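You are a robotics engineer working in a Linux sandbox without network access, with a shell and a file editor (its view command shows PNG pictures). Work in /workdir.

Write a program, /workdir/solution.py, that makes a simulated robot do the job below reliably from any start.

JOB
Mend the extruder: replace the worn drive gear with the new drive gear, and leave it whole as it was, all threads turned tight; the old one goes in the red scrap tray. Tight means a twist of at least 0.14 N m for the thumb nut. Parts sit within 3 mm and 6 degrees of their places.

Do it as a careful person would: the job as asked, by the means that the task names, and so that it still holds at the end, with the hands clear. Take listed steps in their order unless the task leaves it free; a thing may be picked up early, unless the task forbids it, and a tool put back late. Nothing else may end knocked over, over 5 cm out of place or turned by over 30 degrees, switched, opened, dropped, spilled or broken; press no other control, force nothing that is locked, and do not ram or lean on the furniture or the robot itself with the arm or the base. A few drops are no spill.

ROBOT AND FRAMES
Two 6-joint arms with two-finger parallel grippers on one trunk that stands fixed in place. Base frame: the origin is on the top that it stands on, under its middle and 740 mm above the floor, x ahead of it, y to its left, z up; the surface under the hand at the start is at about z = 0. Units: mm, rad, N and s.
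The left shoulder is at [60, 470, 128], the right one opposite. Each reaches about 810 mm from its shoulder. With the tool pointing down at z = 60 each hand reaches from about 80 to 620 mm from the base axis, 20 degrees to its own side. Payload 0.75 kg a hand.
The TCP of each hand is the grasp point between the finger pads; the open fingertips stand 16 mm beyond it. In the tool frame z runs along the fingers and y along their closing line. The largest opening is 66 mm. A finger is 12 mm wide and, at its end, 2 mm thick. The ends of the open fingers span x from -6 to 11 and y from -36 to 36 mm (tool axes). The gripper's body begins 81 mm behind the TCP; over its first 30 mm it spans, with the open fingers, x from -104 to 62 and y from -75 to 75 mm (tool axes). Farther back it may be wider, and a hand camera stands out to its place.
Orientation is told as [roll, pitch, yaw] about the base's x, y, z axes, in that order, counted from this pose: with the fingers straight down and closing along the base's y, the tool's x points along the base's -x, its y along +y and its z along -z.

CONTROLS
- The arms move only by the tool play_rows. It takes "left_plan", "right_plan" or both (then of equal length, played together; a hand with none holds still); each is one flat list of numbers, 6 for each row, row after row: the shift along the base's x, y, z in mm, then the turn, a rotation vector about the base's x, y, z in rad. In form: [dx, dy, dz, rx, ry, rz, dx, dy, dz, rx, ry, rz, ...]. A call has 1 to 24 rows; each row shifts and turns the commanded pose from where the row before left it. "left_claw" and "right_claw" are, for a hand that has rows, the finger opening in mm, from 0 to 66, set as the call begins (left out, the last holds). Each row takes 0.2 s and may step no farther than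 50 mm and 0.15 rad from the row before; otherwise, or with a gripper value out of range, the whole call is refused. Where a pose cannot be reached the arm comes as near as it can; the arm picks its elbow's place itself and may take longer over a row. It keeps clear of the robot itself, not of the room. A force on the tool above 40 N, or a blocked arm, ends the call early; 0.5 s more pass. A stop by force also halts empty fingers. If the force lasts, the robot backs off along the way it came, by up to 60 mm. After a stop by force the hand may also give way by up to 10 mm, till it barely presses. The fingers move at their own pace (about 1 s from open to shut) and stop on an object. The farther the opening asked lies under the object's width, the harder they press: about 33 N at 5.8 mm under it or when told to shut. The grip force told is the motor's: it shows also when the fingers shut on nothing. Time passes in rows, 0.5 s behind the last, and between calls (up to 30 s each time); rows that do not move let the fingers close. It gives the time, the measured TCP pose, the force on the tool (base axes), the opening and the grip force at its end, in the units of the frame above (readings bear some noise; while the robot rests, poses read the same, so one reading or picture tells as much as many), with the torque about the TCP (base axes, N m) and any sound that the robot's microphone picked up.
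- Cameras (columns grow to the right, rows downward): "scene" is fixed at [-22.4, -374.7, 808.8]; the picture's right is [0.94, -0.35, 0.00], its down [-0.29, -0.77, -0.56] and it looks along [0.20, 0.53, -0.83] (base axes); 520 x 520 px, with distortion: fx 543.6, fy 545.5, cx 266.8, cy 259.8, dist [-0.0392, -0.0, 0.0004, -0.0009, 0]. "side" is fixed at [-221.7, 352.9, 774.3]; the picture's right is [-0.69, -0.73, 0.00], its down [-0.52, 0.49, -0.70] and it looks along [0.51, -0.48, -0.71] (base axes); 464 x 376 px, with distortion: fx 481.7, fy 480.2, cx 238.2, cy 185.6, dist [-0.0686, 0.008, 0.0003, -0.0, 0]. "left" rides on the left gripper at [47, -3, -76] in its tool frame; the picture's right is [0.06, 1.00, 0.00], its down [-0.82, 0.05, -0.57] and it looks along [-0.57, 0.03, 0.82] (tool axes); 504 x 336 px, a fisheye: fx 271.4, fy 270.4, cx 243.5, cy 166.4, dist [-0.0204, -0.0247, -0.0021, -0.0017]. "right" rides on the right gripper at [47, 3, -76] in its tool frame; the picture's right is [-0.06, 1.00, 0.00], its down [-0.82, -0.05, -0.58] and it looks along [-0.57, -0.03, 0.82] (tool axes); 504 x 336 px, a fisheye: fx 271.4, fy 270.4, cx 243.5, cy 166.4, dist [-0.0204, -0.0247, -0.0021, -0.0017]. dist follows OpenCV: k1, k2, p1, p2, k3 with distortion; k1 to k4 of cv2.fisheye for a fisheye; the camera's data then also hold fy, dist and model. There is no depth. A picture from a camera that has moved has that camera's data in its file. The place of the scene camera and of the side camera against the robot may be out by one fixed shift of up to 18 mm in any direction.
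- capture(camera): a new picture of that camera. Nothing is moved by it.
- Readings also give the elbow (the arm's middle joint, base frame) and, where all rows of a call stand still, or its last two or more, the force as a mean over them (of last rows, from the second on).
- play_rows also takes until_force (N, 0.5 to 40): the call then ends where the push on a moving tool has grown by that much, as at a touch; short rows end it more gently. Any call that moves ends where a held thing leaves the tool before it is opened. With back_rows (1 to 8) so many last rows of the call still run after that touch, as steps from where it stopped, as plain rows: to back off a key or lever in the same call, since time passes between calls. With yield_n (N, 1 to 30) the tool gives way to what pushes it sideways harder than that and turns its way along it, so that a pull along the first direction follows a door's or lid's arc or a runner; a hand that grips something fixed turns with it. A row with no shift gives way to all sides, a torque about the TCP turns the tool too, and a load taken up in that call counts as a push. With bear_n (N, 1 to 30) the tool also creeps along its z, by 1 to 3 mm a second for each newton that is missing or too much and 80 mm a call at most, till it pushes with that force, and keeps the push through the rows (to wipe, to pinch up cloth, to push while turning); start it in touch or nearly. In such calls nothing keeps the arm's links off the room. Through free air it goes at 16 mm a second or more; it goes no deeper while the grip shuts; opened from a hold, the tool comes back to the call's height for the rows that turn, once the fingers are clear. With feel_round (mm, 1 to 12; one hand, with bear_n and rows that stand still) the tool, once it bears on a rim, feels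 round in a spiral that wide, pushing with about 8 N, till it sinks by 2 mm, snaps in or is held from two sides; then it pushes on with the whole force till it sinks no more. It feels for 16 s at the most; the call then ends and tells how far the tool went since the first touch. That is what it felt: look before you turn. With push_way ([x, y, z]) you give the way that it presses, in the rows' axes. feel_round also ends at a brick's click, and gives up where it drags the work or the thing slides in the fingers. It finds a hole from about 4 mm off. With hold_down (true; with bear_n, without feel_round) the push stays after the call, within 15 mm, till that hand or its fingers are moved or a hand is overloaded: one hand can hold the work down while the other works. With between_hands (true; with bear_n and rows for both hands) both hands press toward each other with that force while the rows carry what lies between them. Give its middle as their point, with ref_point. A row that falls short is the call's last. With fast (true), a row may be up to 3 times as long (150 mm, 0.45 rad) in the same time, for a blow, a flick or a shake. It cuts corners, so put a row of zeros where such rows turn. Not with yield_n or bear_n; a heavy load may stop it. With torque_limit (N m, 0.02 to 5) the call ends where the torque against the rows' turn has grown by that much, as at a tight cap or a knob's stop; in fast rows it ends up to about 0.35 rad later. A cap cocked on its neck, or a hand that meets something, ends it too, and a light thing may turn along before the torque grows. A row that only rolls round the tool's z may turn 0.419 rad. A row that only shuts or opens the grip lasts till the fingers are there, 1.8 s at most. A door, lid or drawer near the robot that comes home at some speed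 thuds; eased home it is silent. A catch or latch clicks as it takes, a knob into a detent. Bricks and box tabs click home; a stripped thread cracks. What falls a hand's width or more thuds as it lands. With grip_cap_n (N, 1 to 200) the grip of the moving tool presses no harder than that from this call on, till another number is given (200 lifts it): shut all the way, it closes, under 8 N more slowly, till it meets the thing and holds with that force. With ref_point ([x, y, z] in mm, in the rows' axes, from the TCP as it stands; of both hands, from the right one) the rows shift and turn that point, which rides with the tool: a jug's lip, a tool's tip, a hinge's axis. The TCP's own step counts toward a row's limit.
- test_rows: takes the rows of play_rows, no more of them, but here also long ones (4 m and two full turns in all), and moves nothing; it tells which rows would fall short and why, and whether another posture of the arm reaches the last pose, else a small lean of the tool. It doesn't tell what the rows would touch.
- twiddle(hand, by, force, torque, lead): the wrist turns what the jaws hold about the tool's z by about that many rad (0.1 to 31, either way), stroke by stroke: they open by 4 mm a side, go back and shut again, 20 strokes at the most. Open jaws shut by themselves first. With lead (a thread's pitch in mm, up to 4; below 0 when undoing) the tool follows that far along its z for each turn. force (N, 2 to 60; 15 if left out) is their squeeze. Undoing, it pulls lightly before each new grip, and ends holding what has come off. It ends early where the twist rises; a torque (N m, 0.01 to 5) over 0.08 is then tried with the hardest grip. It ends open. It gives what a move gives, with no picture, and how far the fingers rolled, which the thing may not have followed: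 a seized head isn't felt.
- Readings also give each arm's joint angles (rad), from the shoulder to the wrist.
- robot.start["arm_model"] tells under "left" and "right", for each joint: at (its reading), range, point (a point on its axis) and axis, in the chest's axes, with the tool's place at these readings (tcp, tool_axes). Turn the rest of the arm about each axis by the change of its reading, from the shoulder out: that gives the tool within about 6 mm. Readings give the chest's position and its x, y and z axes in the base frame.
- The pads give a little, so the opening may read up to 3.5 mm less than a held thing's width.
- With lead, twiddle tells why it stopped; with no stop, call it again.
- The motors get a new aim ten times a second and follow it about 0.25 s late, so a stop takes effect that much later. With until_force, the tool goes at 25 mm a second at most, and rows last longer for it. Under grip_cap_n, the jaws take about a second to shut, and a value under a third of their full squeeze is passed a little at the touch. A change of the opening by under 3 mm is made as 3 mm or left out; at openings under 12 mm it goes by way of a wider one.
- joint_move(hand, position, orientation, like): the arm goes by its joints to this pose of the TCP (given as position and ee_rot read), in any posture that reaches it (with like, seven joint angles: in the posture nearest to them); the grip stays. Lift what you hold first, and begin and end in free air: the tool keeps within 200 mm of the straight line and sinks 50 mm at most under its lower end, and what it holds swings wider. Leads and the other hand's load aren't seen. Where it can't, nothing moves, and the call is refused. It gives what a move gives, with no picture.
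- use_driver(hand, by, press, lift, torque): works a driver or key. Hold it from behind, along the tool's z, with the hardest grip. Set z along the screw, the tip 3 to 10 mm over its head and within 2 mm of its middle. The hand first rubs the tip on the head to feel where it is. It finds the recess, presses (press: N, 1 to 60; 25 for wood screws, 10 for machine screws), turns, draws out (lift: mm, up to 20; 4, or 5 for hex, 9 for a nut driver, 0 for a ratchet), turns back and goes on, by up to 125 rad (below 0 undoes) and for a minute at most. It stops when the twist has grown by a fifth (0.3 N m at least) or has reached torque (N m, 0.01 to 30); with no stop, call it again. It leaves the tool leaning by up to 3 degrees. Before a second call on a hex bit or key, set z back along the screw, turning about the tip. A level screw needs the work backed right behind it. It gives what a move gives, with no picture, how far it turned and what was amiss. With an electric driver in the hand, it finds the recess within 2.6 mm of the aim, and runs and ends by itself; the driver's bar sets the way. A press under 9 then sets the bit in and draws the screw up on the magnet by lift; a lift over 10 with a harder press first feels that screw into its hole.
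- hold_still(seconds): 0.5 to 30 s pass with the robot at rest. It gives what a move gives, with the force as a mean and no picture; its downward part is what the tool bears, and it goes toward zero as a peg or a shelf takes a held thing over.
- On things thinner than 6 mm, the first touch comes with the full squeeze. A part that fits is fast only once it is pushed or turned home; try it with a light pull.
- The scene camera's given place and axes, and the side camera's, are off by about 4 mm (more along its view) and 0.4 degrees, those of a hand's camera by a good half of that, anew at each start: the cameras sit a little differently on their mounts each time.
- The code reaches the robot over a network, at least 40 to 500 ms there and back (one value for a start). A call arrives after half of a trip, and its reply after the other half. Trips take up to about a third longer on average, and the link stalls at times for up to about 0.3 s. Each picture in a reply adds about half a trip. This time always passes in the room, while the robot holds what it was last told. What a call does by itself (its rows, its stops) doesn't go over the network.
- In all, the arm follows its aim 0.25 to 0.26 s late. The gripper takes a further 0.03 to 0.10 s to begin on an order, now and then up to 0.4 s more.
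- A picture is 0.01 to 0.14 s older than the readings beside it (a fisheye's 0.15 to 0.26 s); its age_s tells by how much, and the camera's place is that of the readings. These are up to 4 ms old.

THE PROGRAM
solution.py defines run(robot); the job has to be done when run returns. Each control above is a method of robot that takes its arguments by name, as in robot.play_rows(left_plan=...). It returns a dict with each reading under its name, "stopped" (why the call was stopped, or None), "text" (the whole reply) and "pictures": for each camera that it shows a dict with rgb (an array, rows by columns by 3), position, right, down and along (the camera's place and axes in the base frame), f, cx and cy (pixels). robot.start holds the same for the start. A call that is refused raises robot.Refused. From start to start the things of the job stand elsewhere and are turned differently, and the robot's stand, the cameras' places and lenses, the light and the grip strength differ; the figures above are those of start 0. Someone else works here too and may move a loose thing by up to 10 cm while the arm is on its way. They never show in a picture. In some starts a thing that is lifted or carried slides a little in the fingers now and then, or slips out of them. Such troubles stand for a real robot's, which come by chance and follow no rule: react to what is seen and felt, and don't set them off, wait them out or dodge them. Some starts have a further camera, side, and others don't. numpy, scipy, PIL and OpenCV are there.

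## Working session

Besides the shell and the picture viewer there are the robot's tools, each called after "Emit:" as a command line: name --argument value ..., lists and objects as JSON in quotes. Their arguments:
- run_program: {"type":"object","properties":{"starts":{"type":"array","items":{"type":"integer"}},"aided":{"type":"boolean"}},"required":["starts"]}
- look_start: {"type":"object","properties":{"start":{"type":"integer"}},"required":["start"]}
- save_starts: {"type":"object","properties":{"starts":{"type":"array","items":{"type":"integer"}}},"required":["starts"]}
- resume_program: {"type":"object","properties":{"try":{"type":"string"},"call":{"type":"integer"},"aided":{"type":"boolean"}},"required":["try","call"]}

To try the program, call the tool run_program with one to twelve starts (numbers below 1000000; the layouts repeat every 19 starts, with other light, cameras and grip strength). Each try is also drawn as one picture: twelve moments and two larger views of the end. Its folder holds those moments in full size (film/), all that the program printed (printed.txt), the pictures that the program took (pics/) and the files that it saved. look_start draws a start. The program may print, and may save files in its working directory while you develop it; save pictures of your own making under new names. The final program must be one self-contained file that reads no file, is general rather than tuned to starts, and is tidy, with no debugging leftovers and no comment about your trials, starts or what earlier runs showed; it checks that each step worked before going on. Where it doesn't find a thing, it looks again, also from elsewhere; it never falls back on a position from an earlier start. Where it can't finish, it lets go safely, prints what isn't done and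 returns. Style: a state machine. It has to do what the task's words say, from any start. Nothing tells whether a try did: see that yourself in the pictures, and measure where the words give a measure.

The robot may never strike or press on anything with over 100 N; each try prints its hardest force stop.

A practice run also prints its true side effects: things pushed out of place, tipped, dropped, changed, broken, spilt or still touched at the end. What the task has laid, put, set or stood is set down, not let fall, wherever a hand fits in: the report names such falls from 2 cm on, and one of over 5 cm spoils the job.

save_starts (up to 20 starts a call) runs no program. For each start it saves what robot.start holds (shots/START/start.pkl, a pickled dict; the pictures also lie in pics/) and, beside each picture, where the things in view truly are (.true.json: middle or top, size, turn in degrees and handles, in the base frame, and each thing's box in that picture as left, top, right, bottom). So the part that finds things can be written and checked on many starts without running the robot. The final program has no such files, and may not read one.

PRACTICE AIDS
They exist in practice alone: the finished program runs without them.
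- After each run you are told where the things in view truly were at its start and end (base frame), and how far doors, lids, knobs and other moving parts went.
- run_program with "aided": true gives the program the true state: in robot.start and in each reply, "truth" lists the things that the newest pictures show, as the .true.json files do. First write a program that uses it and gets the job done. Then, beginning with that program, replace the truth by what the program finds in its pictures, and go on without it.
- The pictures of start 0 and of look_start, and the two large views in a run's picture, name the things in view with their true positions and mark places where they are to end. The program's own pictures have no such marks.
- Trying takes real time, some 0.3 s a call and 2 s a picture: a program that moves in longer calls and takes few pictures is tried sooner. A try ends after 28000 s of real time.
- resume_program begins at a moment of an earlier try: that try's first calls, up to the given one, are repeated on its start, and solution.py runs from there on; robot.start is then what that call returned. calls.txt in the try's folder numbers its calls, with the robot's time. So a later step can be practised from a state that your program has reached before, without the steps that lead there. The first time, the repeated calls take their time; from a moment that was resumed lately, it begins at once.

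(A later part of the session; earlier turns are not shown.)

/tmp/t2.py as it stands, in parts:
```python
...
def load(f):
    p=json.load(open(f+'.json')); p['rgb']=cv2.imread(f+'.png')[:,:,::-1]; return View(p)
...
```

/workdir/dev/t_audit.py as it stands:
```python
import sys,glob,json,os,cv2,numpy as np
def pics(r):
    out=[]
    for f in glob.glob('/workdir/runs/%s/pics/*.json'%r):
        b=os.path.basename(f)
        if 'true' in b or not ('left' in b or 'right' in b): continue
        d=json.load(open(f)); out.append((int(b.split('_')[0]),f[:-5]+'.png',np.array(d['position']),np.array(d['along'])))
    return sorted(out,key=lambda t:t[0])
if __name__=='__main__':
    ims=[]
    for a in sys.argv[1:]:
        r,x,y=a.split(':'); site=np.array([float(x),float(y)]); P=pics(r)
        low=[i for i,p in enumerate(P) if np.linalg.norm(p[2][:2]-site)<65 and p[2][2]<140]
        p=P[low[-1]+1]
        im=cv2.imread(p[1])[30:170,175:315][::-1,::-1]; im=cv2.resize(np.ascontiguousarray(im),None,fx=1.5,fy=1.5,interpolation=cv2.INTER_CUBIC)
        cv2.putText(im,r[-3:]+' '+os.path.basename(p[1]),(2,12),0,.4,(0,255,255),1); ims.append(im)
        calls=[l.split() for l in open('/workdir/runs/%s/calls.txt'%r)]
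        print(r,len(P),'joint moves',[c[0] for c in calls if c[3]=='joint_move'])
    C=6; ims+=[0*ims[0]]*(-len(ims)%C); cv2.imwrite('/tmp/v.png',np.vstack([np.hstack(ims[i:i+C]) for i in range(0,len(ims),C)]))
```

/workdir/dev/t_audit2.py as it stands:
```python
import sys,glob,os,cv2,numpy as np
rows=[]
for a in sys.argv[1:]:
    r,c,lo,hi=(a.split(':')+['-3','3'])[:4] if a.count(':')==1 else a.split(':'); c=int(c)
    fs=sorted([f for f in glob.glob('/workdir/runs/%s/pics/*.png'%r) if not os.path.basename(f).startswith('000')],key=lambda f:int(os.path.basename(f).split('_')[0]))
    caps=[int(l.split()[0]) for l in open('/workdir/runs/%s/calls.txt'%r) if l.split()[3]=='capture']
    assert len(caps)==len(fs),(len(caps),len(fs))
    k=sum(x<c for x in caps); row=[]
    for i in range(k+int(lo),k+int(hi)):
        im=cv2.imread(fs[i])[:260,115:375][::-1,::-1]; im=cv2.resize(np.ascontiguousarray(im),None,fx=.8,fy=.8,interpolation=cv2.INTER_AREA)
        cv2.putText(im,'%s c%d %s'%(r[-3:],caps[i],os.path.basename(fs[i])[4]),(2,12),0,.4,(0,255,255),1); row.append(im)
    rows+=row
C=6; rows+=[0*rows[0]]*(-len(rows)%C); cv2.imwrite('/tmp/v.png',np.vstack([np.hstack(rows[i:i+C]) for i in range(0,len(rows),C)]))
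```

Emit:
run_program --starts '[401,402,406,407,408,409,410,411,412,413,416,417]' --aided false

```text
start 401: the program ran to its end; ended at 1473 s after 969 calls; force stops 0; side effects: none; picture: runs/051_start401/film.png
truly, at the start (base frame, mm): new drive gear middle [98.0, -105.0, 9.0], turned -117.0 degrees; heat sink middle [255.0, -20.0, 58.0], turned -90.0 degrees; spacer middle [275.0, -40.0, 69.0], turned -90.0 degrees; spacer middle [235.0, 0.0, 69.0], turned -90.0 degrees; cooling fan middle [255.0, -20.0, 80.0], turned -90.0 degrees; thumb nut middle [275.0, -40.0, 93.0], turned -90.0 degrees; thumb nut middle [235.0, 0.0, 93.0], turned -90.0 degrees; red scrap tray top [368.0, -98.0, 4.0], turned -103.0 degrees; extruder leaflet middle [543.0, 37.0, 133.0], turned -87.0 degrees; scrap tray middle [368.0, -98.0, 14.0], turned -103.0 degrees; oil can middle [650.0, -320.0, 93.0], turned -70.0 degrees
truly, at the end (base frame, mm): new drive gear middle [255.0, -20.0, 40.0], turned -38.0 degrees; heat sink middle [255.0, -20.0, 58.0], turned -90.0 degrees; spacer middle [236.0, 0.0, 69.0], turned -90.0 degrees; cooling fan middle [256.0, -19.0, 80.0], turned -90.0 degrees; thumb nut middle [275.0, -40.0, 93.0], turned 111.0 degrees; thumb nut middle [235.0, 0.0, 93.0], turned 114.0 degrees; worn drive gear middle [369.0, -99.0, 13.0], turned -53.0 degrees; red scrap tray top [368.0, -98.0, 4.0], turned -103.0 degrees; scrap tray middle [368.0, -98.0, 14.0], turned -103.0 degrees
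The new gear is fitted, the extruder is whole, and the worn gear lies in the tray. The thumb nuts took 0.28 and 0.29 N m.

start 402: the program ran to its end; ended at 1571 s after 925 calls; force stops 0; side effects: none; picture: runs/051_start402/film.png
truly, at the start (base frame, mm): new drive gear middle [304.0, 50.0, 9.0], turned 67.0 degrees; heat sink middle [155.0, 80.0, 58.0], turned -90.0 degrees; spacer middle [175.0, 60.0, 69.0], turned -90.0 degrees; spacer middle [135.0, 100.0, 69.0], turned -90.0 degrees; cooling fan middle [155.0, 80.0, 80.0], turned -90.0 degrees; thumb nut middle [175.0, 60.0, 93.0], turned -90.0 degrees; thumb nut middle [135.0, 100.0, 93.0], turned -90.0 degrees; red scrap tray top [161.0, -61.0, 4.0], turned 30.0 degrees; extruder leaflet middle [473.0, 110.0, 133.0], turned -82.0 degrees; spider abdomen middle [174.0, -694.0, 54.0], turned 0.0 degrees; long spider leg middle [182.0, -764.0, 43.0], turned 0.0 degrees; pen pot middle [550.0, -674.0, 49.0], turned -90.0 degrees; scrap tray middle [161.0, -61.0, 14.0], turned 30.0 degrees; oil can middle [550.0, -220.0, 93.0], turned -70.0 degrees
truly, at the end (base frame, mm): new drive gear middle [155.0, 80.0, 40.0], turned 95.0 degrees; heat sink middle [154.0, 79.0, 58.0], turned -90.0 degrees; spacer middle [135.0, 99.0, 69.0], turned -90.0 degrees; cooling fan middle [155.0, 79.0, 80.0], turned -90.0 degrees; thumb nut middle [175.0, 60.0, 93.0], turned 106.0 degrees; thumb nut middle [135.0, 100.0, 93.0], turned 106.0 degrees; worn drive gear middle [159.0, -63.0, 13.0], turned -116.0 degrees; red scrap tray top [161.0, -61.0, 4.0], turned 30.0 degrees; scrap tray middle [161.0, -61.0, 14.0], turned 30.0 degrees; extruder leaflet middle [473.0, 110.0, 133.0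], turned -82.0 degrees; oil can middle [550.0, -220.0, 93.0], turned -70.0 degrees; spider abdomen middle [174.0, -694.0, 54.0], turned 0.0 degrees
The new gear is fitted, the extruder is whole, and the worn gear lies in the tray. The thumb nuts took 0.30 and 0.28 N m.

start 406: the program ran to its end; ended at 1362 s after 956 calls; force stops 0; side effects: none; picture: runs/051_start406/film.png
truly, at the start (base frame, mm): new drive gear middle [92.0, 84.0, 9.0], turned -18.0 degrees; heat sink middle [255.0, 80.0, 58.0], turned -90.0 degrees; spacer middle [275.0, 60.0, 69.0], turned -90.0 degrees; spacer middle [235.0, 100.0, 69.0], turned -90.0 degrees; cooling fan middle [255.0, 80.0, 80.0], turned -90.0 degrees; thumb nut middle [275.0, 60.0, 93.0], turned -90.0 degrees; thumb nut middle [235.0, 100.0, 93.0], turned -90.0 degrees; worn drive gear middle [255.0, 80.0, 40.0], turned -90.0 degrees; red scrap tray top [158.0, -23.0, 4.0], turned -99.0 degrees; scrap tray middle [158.0, -23.0, 14.0], turned -99.0 degrees; extruder leaflet middle [469.0, 183.0, 133.0], turned -107.0 degrees; oil can middle [650.0, -220.0, 93.0], turned -70.0 degrees
truly, at the end (base frame, mm): new drive gear middle [255.0, 80.0, 40.0], turned -94.0 degrees; heat sink middle [256.0, 79.0, 58.0], turned -90.0 degrees; spacer middle [235.0, 100.0, 69.0], turned -91.0 degrees; cooling fan middle [256.0, 80.0, 80.0], turned -90.0 degrees; thumb nut middle [275.0, 60.0, 93.0], turned 63.0 degrees; thumb nut middle [235.0, 100.0, 93.0], turned 67.0 degrees; worn drive gear middle [159.0, -22.0, 13.0], turned -53.0 degrees; red scrap tray top [158.0, -24.0, 4.0], turned -99.0 degrees; extruder leaflet middle [469.0, 183.0, 133.0], turned -107.0 degrees; scrap tray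 middle [158.0, -24.0, 14.0], turned -99.0 degrees; spider abdomen middle [273.0, -694.0, 54.0], turned 0.0 degrees
The new gear is fitted, the extruder is whole, and the worn gear lies in the tray. The thumb nuts took 0.27 and 0.28 N m.

start 407: the program ran to its end; ended at 1871 s after 1083 calls; force stops 0; side effects: none; picture: runs/051_start407/film.png
truly, at the start (base frame, mm): new drive gear middle [86.0, 7.0, 9.0], turned 165.0 degrees; heat sink middle [155.0, 30.0, 58.0], turned -90.0 degrees; spacer middle [175.0, 10.0, 69.0], turned -90.0 degrees; spacer middle [135.0, 50.0, 69.0], turned -90.0 degrees; cooling fan middle [155.0, 30.0, 80.0], turned -90.0 degrees; thumb nut middle [175.0, 10.0, 93.0], turned -90.0 degrees; thumb nut middle [135.0, 50.0, 93.0], turned -90.0 degrees; red scrap tray top [199.0, -203.0, 4.0], turned -94.0 degrees; extruder leaflet middle [412.0, 94.0, 133.0], turned -92.0 degrees; scrap tray middle [199.0, -203.0, 14.0], turned -94.0 degrees; oil can middle [550.0, -270.0, 93.0], turned -70.0 degrees
truly, at the end (base frame, mm): new drive gear middle [155.0, 30.0, 40.0], turned 96.0 degrees; heat sink middle [155.0, 29.0, 58.0], turned -90.0 degrees; spacer middle [175.0, 9.0, 69.0], turned -90.0 degrees; spacer middle [136.0, 50.0, 69.0], turned -90.0 degrees; cooling fan middle [155.0, 30.0, 80.0], turned -90.0 degrees; thumb nut middle [175.0, 10.0, 93.0], turned 56.0 degrees; thumb nut middle [135.0, 50.0, 93.0], turned 152.0 degrees; worn drive gear middle [200.0, -201.0, 13.0], turned -65.0 degrees; red scrap tray top [199.0, -203.0, 4.0], turned -93.0 degrees; scrap tray middle [199.0, -203.0, 14.0], turned -93.0 degrees; extruder leaflet middle [412.0, 94.0, 133.0], turned -92.0 degrees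; oil can middle [550.0, -270.0, 93.0], turned -70.0 degrees
The new gear is fitted, the extruder is whole, and the worn gear lies in the tray. The thumb nuts took 0.26 and 0.27 N m.

start 408: the program ran to its end; ended at 1599 s after 910 calls; force stops 0; side effects: none; picture: runs/051_start408/film.png
truly, at the start (base frame, mm): new drive gear middle [323.0, -27.0, 9.0], turned -42.0 degrees; heat sink middle [255.0, -70.0, 58.0], turned -90.0 degrees; spacer middle [275.0, -90.0, 69.0], turned -90.0 degrees; cooling fan middle [255.0, -70.0, 80.0], turned -90.0 degrees; thumb nut middle [275.0, -90.0, 93.0], turned -90.0 degrees; thumb nut middle [235.0, -50.0, 93.0], turned -90.0 degrees; worn drive gear middle [255.0, -70.0, 40.0], turned -90.0 degrees; red scrap tray top [136.0, -236.0, 4.0], turned -110.0 degrees; extruder leaflet middle [496.0, 20.0, 133.0], turned -84.0 degrees; oil can middle [650.0, -370.0, 93.0], turned -70.0 degrees; scrap tray middle [136.0, -236.0, 14.0], turned -110.0 degrees
truly, at the end (base frame, mm): new drive gear middle [255.0, -70.0, 40.0], turned -15.0 degrees; heat sink middle [255.0, -69.0, 58.0], turned -90.0 degrees; spacer middle [275.0, -89.0, 69.0], turned -90.0 degrees; spacer middle [235.0, -49.0, 69.0], turned -90.0 degrees; cooling fan middle [255.0, -70.0, 80.0], turned -90.0 degrees; thumb nut middle [275.0, -90.0, 93.0], turned 137.0 degrees; thumb nut middle [235.0, -50.0, 93.0], turned 122.0 degrees; worn drive gear middle [136.0, -237.0, 13.0], turned -55.0 degrees; red scrap tray top [136.0, -236.0, 4.0], turned -110.0 degrees; scrap tray middle [136.0, -236.0, 14.0], turned -110.0 degrees; extruder leaflet middle [496.0, 20.0, 133.0], turned -84.0 degrees
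The new gear is fitted, the extruder is whole, and the worn gear lies in the tray. The thumb nuts took 0.26 and 0.27 N m.

start 409: the program ran to its end; ended at 1702 s after 1146 calls; force stops 0; side effects: none; picture: runs/051_start409/film.png
truly, at the start (base frame, mm): new drive gear middle [230.0, 148.0, 7.0], turned -119.0 degrees; heat sink middle [255.0, 80.0, 58.0], turned -90.0 degrees; spacer middle [235.0, 100.0, 69.0], turned -90.0 degrees; cooling fan middle [255.0, 80.0, 80.0], turned -90.0 degrees; thumb nut middle [275.0, 60.0, 93.0], turned -90.0 degrees; thumb nut middle [235.0, 100.0, 93.0], turned -90.0 degrees; red scrap tray top [161.0, -100.0, 4.0], turned -96.0 degrees; scrap tray middle [161.0, -100.0, 14.0], turned -96.0 degrees; extruder leaflet middle [584.0, 113.0, 133.0], turned -81.0 degrees
truly, at the end (base frame, mm): new drive gear middle [255.0, 80.0, 40.0], turned -128.0 degrees; heat sink middle [255.0, 79.0, 58.0], turned -90.0 degrees; spacer middle [235.0, 99.0, 69.0], turned -89.0 degrees; cooling fan middle [256.0, 80.0, 80.0], turned -90.0 degrees; thumb nut middle [275.0, 60.0, 93.0], turned 68.0 degrees; thumb nut middle [235.0, 100.0, 93.0], turned 72.0 degrees; worn drive gear middle [162.0, -100.0, 13.0], turned -53.0 degrees; red scrap tray top [161.0, -100.0, 4.0], turned -96.0 degrees; scrap tray middle [161.0, -100.0, 14.0], turned -96.0 degrees; spider abdomen middle [274.0, -694.0, 54.0], turned 0.0 degrees; extruder leaflet middle [584.0, 113.0, 133.0], turned -81.0 degrees
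The new gear is fitted, the extruder is whole, and the worn gear lies in the tray. The thumb nuts took 0.28 and 0.27 N m.

start 410: the program ran to its end; ended at 1680 s after 1025 calls; force stops 0; side effects: none; picture: runs/051_start410/film.png
truly, at the start (base frame, mm): new drive gear middle [170.0, 69.0, 9.0], turned -173.0 degrees; heat sink middle [255.0, -20.0, 58.0], turned -90.0 degrees; spacer middle [275.0, -40.0, 69.0], turned -90.0 degrees; spacer middle [235.0, 0.0, 69.0], turned -90.0 degrees; cooling fan middle [255.0, -20.0, 80.0], turned -90.0 degrees; thumb nut middle [275.0, -40.0, 93.0], turned -90.0 degrees; thumb nut middle [235.0, 0.0, 93.0], turned -90.0 degrees; red scrap tray top [360.0, 13.0, 4.0], turned 50.0 degrees; scrap tray middle [360.0, 13.0, 14.0], turned 50.0 degrees; extruder leaflet middle [577.0, 48.0, 133.0], turned -84.0 degrees
truly, at the end (base frame, mm): new drive gear middle [255.0, -20.0, 40.0], turned -111.0 degrees; heat sink middle [256.0, -20.0, 58.0], turned -90.0 degrees; spacer middle [275.0, -40.0, 69.0], turned -67.0 degrees; spacer middle [234.0, -1.0, 69.0], turned -90.0 degrees; cooling fan middle [256.0, -19.0, 80.0], turned -90.0 degrees; thumb nut middle [275.0, -40.0, 93.0], turned 113.0 degrees; thumb nut middle [235.0, 0.0, 93.0], turned 114.0 degrees; worn drive gear middle [347.0, -6.0, 13.0], turned -154.0 degrees; red scrap tray top [360.0, 13.0, 4.0], turned 50.0 degrees; scrap tray middle [360.0, 13.0, 14.0], turned 50.0 degrees
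The new gear is fitted, the extruder is whole, and the worn gear lies in the tray. The thumb nuts took 0.29 and 0.29 N m.

start 411: the program ran to its end; ended at 1401 s after 958 calls; force stops 0; side effects: none; picture: runs/051_start411/film.png
truly, at the start (base frame, mm): new drive gear middle [122.0, -79.0, 9.0], turned 0.0 degrees; heat sink middle [205.0, -20.0, 58.0], turned -90.0 degrees; spacer middle [225.0, -40.0, 69.0], turned -90.0 degrees; spacer middle [185.0, 0.0, 69.0], turned -90.0 degrees; cooling fan middle [205.0, -20.0, 80.0], turned -90.0 degrees; thumb nut middle [225.0, -40.0, 93.0], turned -90.0 degrees; thumb nut middle [185.0, 0.0, 93.0], turned -90.0 degrees; worn drive gear middle [205.0, -20.0, 40.0], turned -90.0 degrees; red scrap tray top [100.0, -168.0, 4.0], turned -104.0 degrees; extruder leaflet middle [459.0, 97.0, 133.0], turned -107.0 degrees; scrap tray middle [100.0, -168.0, 14.0], turned -104.0 degrees; oil can middle [600.0, -320.0, 93.0], turned -70.0 degrees
truly, at the end (base frame, mm): new drive gear middle [205.0, -20.0, 40.0], turned 47.0 degrees; heat sink middle [205.0, -19.0, 58.0], turned -90.0 degrees; spacer middle [185.0, -1.0, 69.0], turned -90.0 degrees; cooling fan middle [206.0, -21.0, 80.0], turned -90.0 degrees; thumb nut middle [225.0, -40.0, 93.0], turned 113.0 degrees; thumb nut middle [185.0, 0.0, 93.0], turned 111.0 degrees; worn drive gear middle [104.0, -167.0, 13.0], turned -53.0 degrees; red scrap tray top [100.0, -168.0, 4.0], turned -104.0 degrees; scrap tray middle [100.0, -168.0, 14.0], turned -104.0 degrees; extruder leaflet middle [459.0, 97.0, 133.0], turned -107.0 degrees; oil can middle [600.0, -320.0, 93.0], turned -70.0 degrees
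The new gear is fitted, the extruder is whole, and the worn gear lies in the tray. The thumb nuts took 0.27 and 0.26 N m.

start 412: the program ran to its end; ended at 1488 s after 1033 calls; force stops 0; side effects: none; picture: runs/051_start412/film.png
truly, at the start (base frame, mm): new drive gear middle [199.0, -121.0, 9.0], turned -27.0 degrees; heat sink middle [155.0, -20.0, 58.0], turned -90.0 degrees; spacer middle [175.0, -40.0, 69.0], turned -90.0 degrees; cooling fan middle [155.0, -20.0, 80.0], turned -90.0 degrees; thumb nut middle [175.0, -40.0, 93.0], turned -90.0 degrees; thumb nut middle [135.0, 0.0, 93.0], turned -90.0 degrees; red scrap tray top [135.0, -243.0, 4.0], turned -70.0 degrees; oil can middle [550.0, -320.0, 93.0], turned -70.0 degrees; scrap tray middle [135.0, -243.0, 14.0], turned -70.0 degrees; extruder leaflet middle [430.0, 69.0, 133.0], turned -98.0 degrees
truly, at the end (base frame, mm): new drive gear middle [155.0, -20.0, 40.0], turned 5.0 degrees; heat sink middle [155.0, -19.0, 58.0], turned -90.0 degrees; spacer middle [174.0, -40.0, 69.0], turned -91.0 degrees; spacer middle [135.0, 0.0, 69.0], turned -90.0 degrees; cooling fan middle [154.0, -21.0, 80.0], turned -90.0 degrees; thumb nut middle [175.0, -40.0, 93.0], turned 107.0 degrees; thumb nut middle [135.0, 0.0, 93.0], turned -82.0 degrees; worn drive gear middle [133.0, -243.0, 13.0], turned -150.0 degrees; red scrap tray top [135.0, -243.0, 4.0], turned -70.0 degrees; scrap tray middle [135.0, -243.0, 14.0], turned -70.0 degrees; extruder leaflet middle [430.0, 69.0, 133.0], turned -98.0 degrees; oil can middle [550.0, -320.0, 93.0], turned -70.0 degrees
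The new gear is fitted, the extruder is whole, and the worn gear lies in the tray. The thumb nuts took 0.30 and 0.27 N m.

start 413: the program ran to its end; ended at 1568 s after 1005 calls; force stops 0; side effects: none; picture: runs/051_start413/film.png
truly, at the start (base frame, mm): new drive gear middle [124.0, 147.0, 9.0], turned -146.0 degrees; heat sink middle [255.0, 80.0, 58.0], turned -90.0 degrees; spacer middle [275.0, 60.0, 69.0], turned -90.0 degrees; spacer middle [235.0, 100.0, 69.0], turned -90.0 degrees; cooling fan middle [255.0, 80.0, 80.0], turned -90.0 degrees; thumb nut middle [275.0, 60.0, 93.0], turned -90.0 degrees; thumb nut middle [235.0, 100.0, 93.0], turned -90.0 degrees; red scrap tray top [316.0, -153.0, 4.0], turned -107.0 degrees; extruder leaflet middle [458.0, 171.0, 133.0], turned -97.0 degrees; scrap tray middle [316.0, -153.0, 14.0], turned -107.0 degrees
truly, at the end (base frame, mm): new drive gear middle [255.0, 80.0, 40.0], turned -119.0 degrees; heat sink middle [254.0, 80.0, 58.0], turned -90.0 degrees; spacer middle [275.0, 59.0, 69.0], turned -90.0 degrees; spacer middle [235.0, 99.0, 69.0], turned -90.0 degrees; cooling fan middle [256.0, 80.0, 80.0], turned -90.0 degrees; thumb nut middle [275.0, 60.0, 93.0], turned 63.0 degrees; thumb nut middle [235.0, 100.0, 93.0], turned 71.0 degrees; worn drive gear middle [315.0, -151.0, 13.0], turned -51.0 degrees; red scrap tray top [316.0, -153.0, 4.0], turned -107.0 degrees; scrap tray middle [316.0, -153.0, 14.0], turned -107.0 degrees; extruder leaflet middle [458.0, 171.0, 133.0], turned -97.0 degrees; spider abdomen middle [273.0, -694.0, 54.0], turned 0.0 degrees
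The new gear is fitted, the extruder is whole, and the worn gear lies in the tray. The thumb nuts took 0.29 and 0.27 N m.

start 416: the program ran to its end; ended at 1624 s after 957 calls; force stops 0; side effects: none; picture: runs/051_start416/film.png
truly, at the start (base frame, mm): new drive gear middle [152.0, 47.0, 9.0], turned 113.0 degrees; heat sink middle [255.0, 80.0, 58.0], turned -90.0 degrees; spacer middle [275.0, 60.0, 69.0], turned -90.0 degrees; spacer middle [235.0, 100.0, 69.0], turned -90.0 degrees; cooling fan middle [255.0, 80.0, 80.0], turned -90.0 degrees; thumb nut middle [275.0, 60.0, 93.0], turned -90.0 degrees; thumb nut middle [235.0, 100.0, 93.0], turned -90.0 degrees; red scrap tray top [213.0, -46.0, 4.0], turned 66.0 degrees; scrap tray middle [213.0, -46.0, 14.0], turned 66.0 degrees; extruder leaflet middle [583.0, 117.0, 133.0], turned -90.0 degrees; oil can middle [650.0, -220.0, 93.0], turned -70.0 degrees
truly, at the end (base frame, mm): new drive gear middle [255.0, 80.0, 40.0], turned 140.0 degrees; heat sink middle [256.0, 79.0, 58.0], turned -90.0 degrees; spacer middle [276.0, 59.0, 69.0], turned -90.0 degrees; spacer middle [236.0, 99.0, 69.0], turned -88.0 degrees; cooling fan middle [256.0, 79.0, 80.0], turned -90.0 degrees; thumb nut middle [275.0, 60.0, 93.0], turned 65.0 degrees; thumb nut middle [235.0, 100.0, 93.0], turned 64.0 degrees; worn drive gear middle [215.0, -45.0, 13.0], turned -72.0 degrees; red scrap tray top [213.0, -47.0, 4.0], turned 66.0 degrees; scrap tray middle [213.0, -47.0, 14.0], turned 66.0 degrees; spider abdomen middle [274.0, -694.0, 54.0], turned 0.0 degrees; extruder leaflet middle [583.0, 117.0, 133.0], turned -90.0 degrees
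The new gear is fitted, the extruder is whole, and the worn gear lies in the tray. The thumb nuts took 0.29 and 0.28 N m.

start 417: the program ran to its end; ended at 1558 s after 1032 calls; force stops 0; side effects: none; picture: runs/051_start417/film.png
truly, at the start (base frame, mm): new drive gear middle [230.0, 28.0, 9.0], turned -5.0 degrees; heat sink middle [155.0, 80.0, 58.0], turned -90.0 degrees; spacer middle [175.0, 60.0, 69.0], turned -90.0 degrees; spacer middle [135.0, 100.0, 69.0], turned -90.0 degrees; cooling fan middle [155.0, 80.0, 80.0], turned -90.0 degrees; thumb nut middle [175.0, 60.0, 93.0], turned -90.0 degrees; thumb nut middle [135.0, 100.0, 93.0], turned -90.0 degrees; worn drive gear middle [155.0, 80.0, 40.0], turned -90.0 degrees; red scrap tray top [141.0, -121.0, 4.0], turned -149.0 degrees; extruder leaflet middle [404.0, 203.0, 133.0], turned -91.0 degrees; scrap tray middle [141.0, -121.0, 14.0], turned -149.0 degrees; oil can middle [550.0, -220.0, 93.0], turned -70.0 degrees
truly, at the end (base frame, mm): new drive gear middle [155.0, 80.0, 40.0], turned 23.0 degrees; heat sink middle [155.0, 79.0, 58.0], turned -90.0 degrees; spacer middle [176.0, 59.0, 69.0], turned -88.0 degrees; spacer middle [135.0, 100.0, 69.0], turned 0.0 degrees; cooling fan middle [156.0, 79.0, 80.0], turned -90.0 degrees; thumb nut middle [175.0, 60.0, 93.0], turned 94.0 degrees; thumb nut middle [135.0, 100.0, 93.0], turned 109.0 degrees; worn drive gear middle [142.0, -122.0, 13.0], turned -15.0 degrees; red scrap tray top [141.0, -121.0, 4.0], turned -149.0 degrees; extruder leaflet middle [404.0, 203.0, 133.0], turned -91.0 degrees; scrap tray middle [141.0, -121.0, 14.0], turned -149.0 degrees; oil can middle [550.0, -220.0, 93.0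], turned -70.0 degrees; spider abdomen middle [173.0, -694.0, 54.0], turned 0.0 degrees
The new gear is fitted, the extruder is whole, and the worn gear lies in the tray. The thumb nuts took 0.27 and 0.26 N m.
```

```bash
cd /workdir; cmp solution.py /tmp/final_051.py && echo "solution.py is the tried build"; python3 dev/t_audit.py 051_start401:255:-20 051_start402:155:80 051_start406:255:80 051_start407:155:30 051_start408:255:-70 051_start409:255:80 051_start410:255:-20 051_start411:205:-20 051_start412:155:-20 051_start413:255:80 051_start416:255:80 051_start417:155:80; cp /tmp/v.png /tmp/v1.png
cat > /tmp/sp3.py <<'E'
import glob,os,cv2,json,numpy as np
ims=[]
for s,x,y in ((401,255,-20),(402,155,80),(406,255,80),(409,255,80),(411,205,-20)):
    r='/workdir/runs/051_start%d'%s
    fs=sorted([f for f in glob.glob(r+'/pics/*.png') if not os.path.basename(f).startswith('000')],key=lambda f:int(os.path.basename(f).split('_')[0]))
    pos=[np.array(json.load(open(f[:-4]+'.json'))['position']) for f in fs]
    def teal(f):
        im=cv2.imread(f).astype(int)[60:140,205:285]; return ((im[...,1]-im[...,2]>45)&(im[...,1]>im[...,0]-25)).sum()
    k=next(i for i in range(len(fs)*6//10,len(fs)) if teal(fs[i])>600)
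    near=[np.linalg.norm(p[:2]-(x,y))<85 for p in pos]
    ends=[i for i in range(k) if near[i] and not near[i+1]][-2:]
    for i in ends:
        im=cv2.imread(fs[i])[:220,120:370][::-1,::-1]; im=cv2.resize(np.ascontiguousarray(im),None,fx=1.1,fy=1.1,interpolation=cv2.INTER_CUBIC)
        cv2.putText(im,'%d %s'%(s,os.path.basename(fs[i])),(2,12),0,.45,(0,255,255),1); ims.append(im)
cv2.imwrite('/tmp/v2.png',np.vstack([np.hstack(ims[0::2]),np.hstack(ims[1::2])]))
E
python3 /tmp/sp3.py
```

```text
solution.py is the tried build
051_start401 141 joint moves ['1', '5', '414', '512', '838', '956']
051_start402 142 joint moves ['1', '5', '806', '913']
051_start406 139 joint moves ['1', '5', '505', '830', '944']
051_start407 155 joint moves ['1', '6', '602', '912', '1071']
051_start408 139 joint moves ['1', '6', '492', '536', '575', '620', '789', '897']
051_start409 172 joint moves ['1', '5', '582', '1024', '1134']
051_start410 147 joint moves ['1', '5', '558', '892', '1012']
051_start411 139 joint moves ['1', '6', '553', '817', '945']
051_start412 146 joint moves ['1', '5', '541', '869', '1019']
051_start413 145 joint moves ['1', '5', '881', '993']
051_start416 141 joint moves ['1', '5', '596', '685', '808', '848', '945']
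051_start417 154 joint moves ['1', '5', '697', '905', '1020']
```

View /tmp/v1.png

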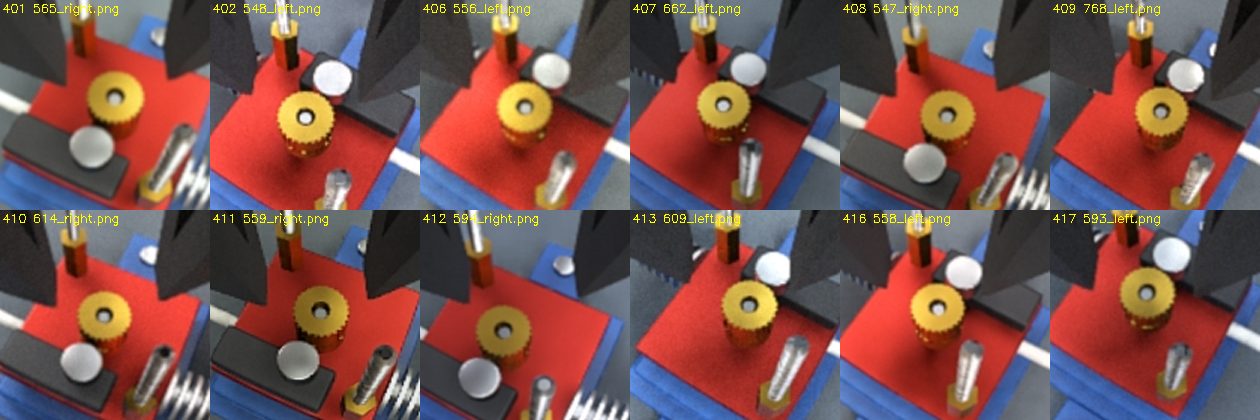

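View /tmp/v2.png

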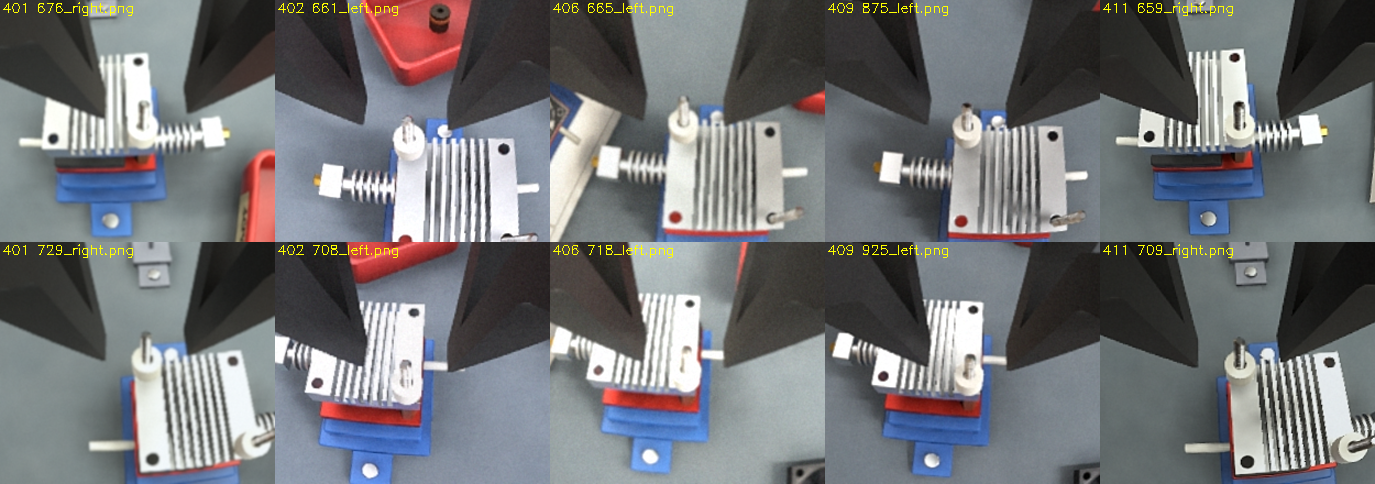

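```bash
cd /workdir; python3 dev/t_audit2.py 051_start401:414 051_start409:582 051_start416:848 051_start417:697 051_start416:596:-2:1 051_start416:685:-2:1 051_start401:512:-2:1 051_start406:505:-2:1 051_start407:602:-2:1 051_start408:492:-2:1 051_start408:536:-2:1 051_start408:575:-2:1 051_start408:620:-2:1 051_start410:558:-2:1 051_start411:553:-2:1 051_start412:541:-2:1
```

```text
(no output)
```

View /tmp/v.png

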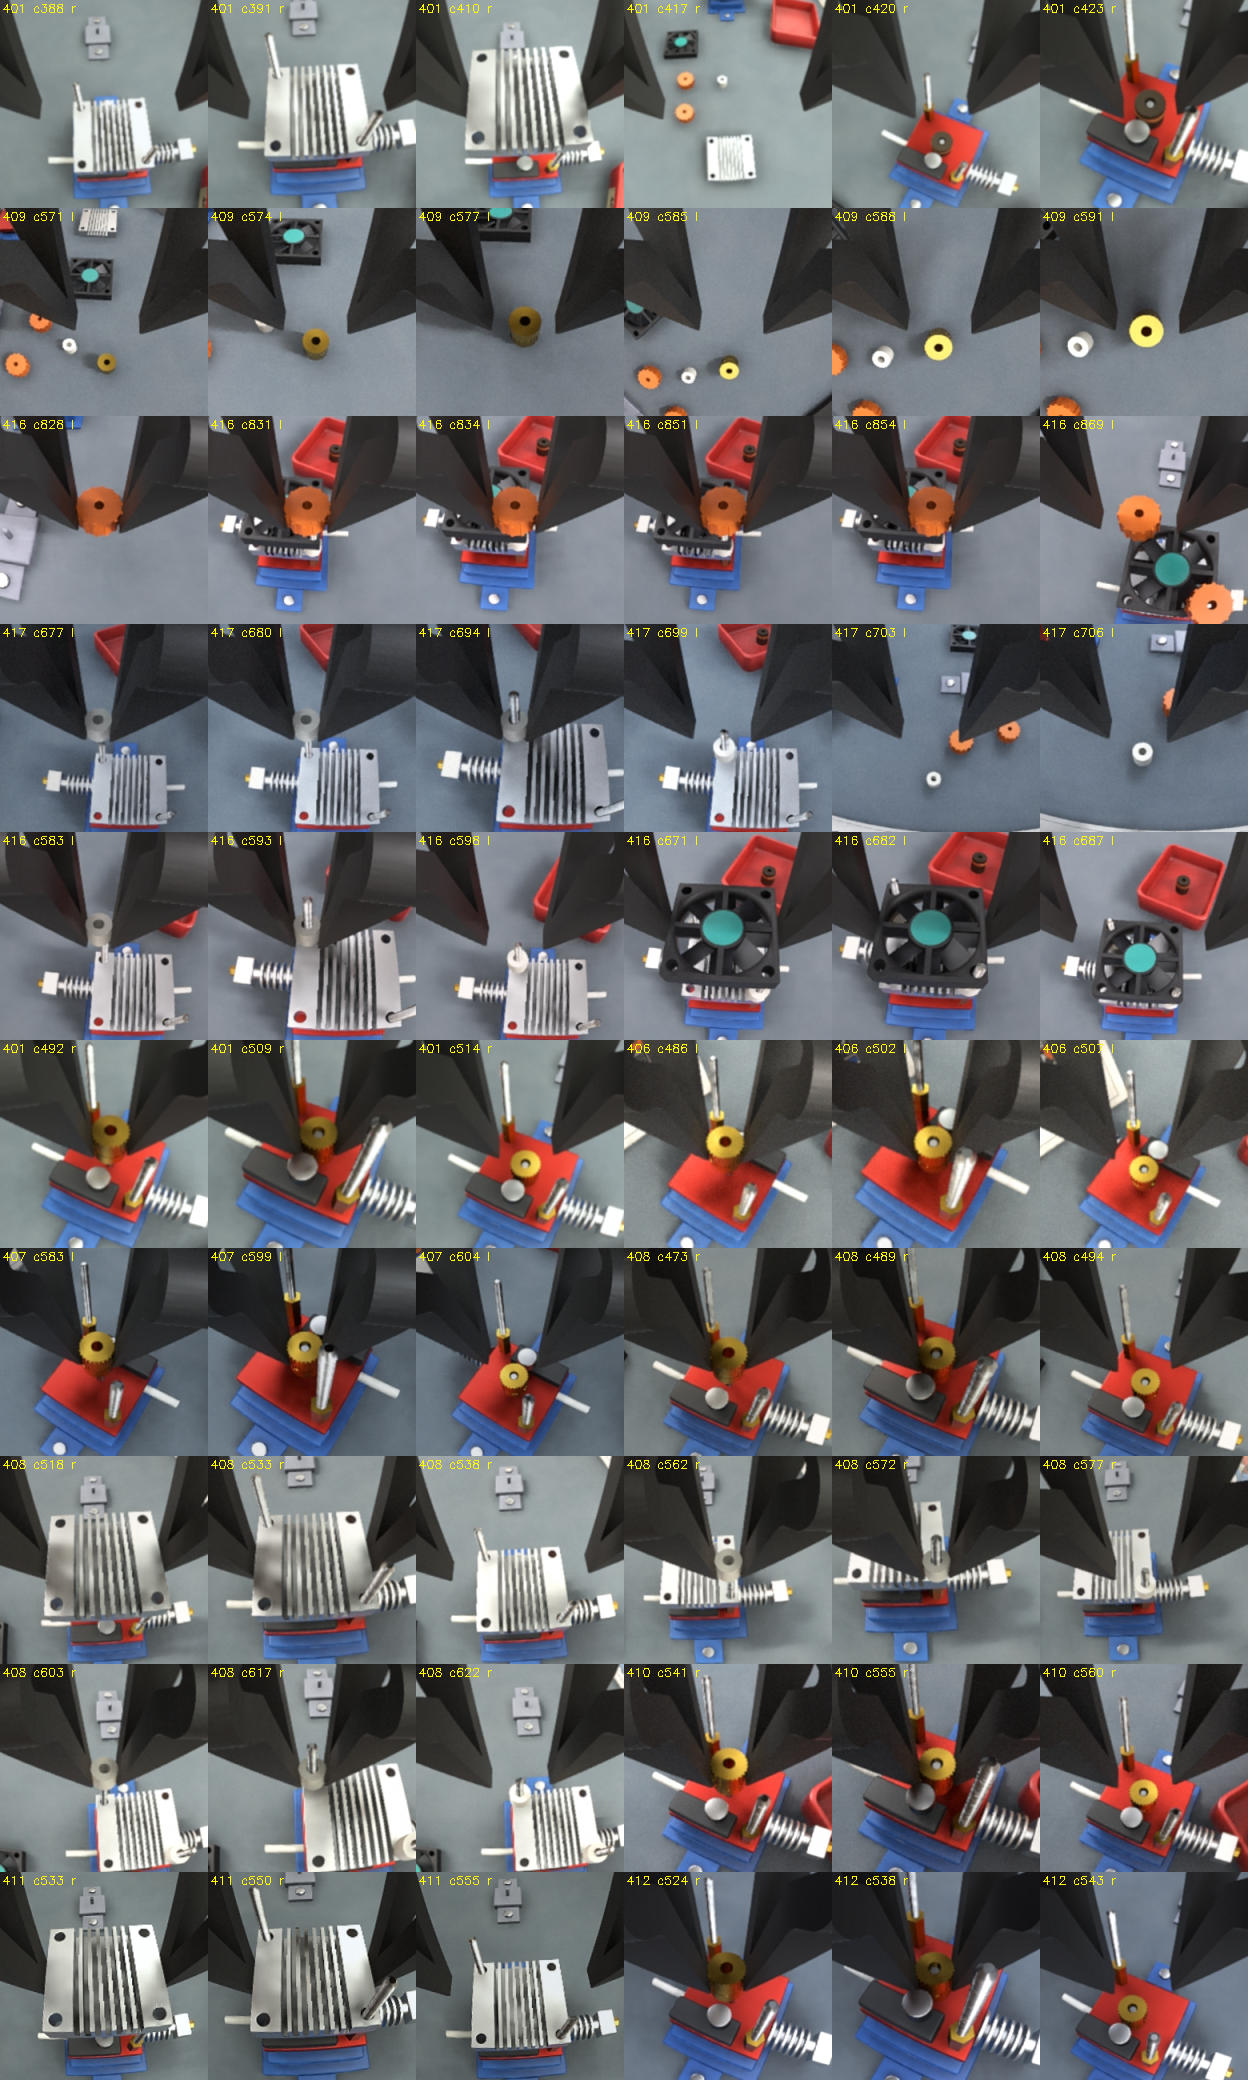

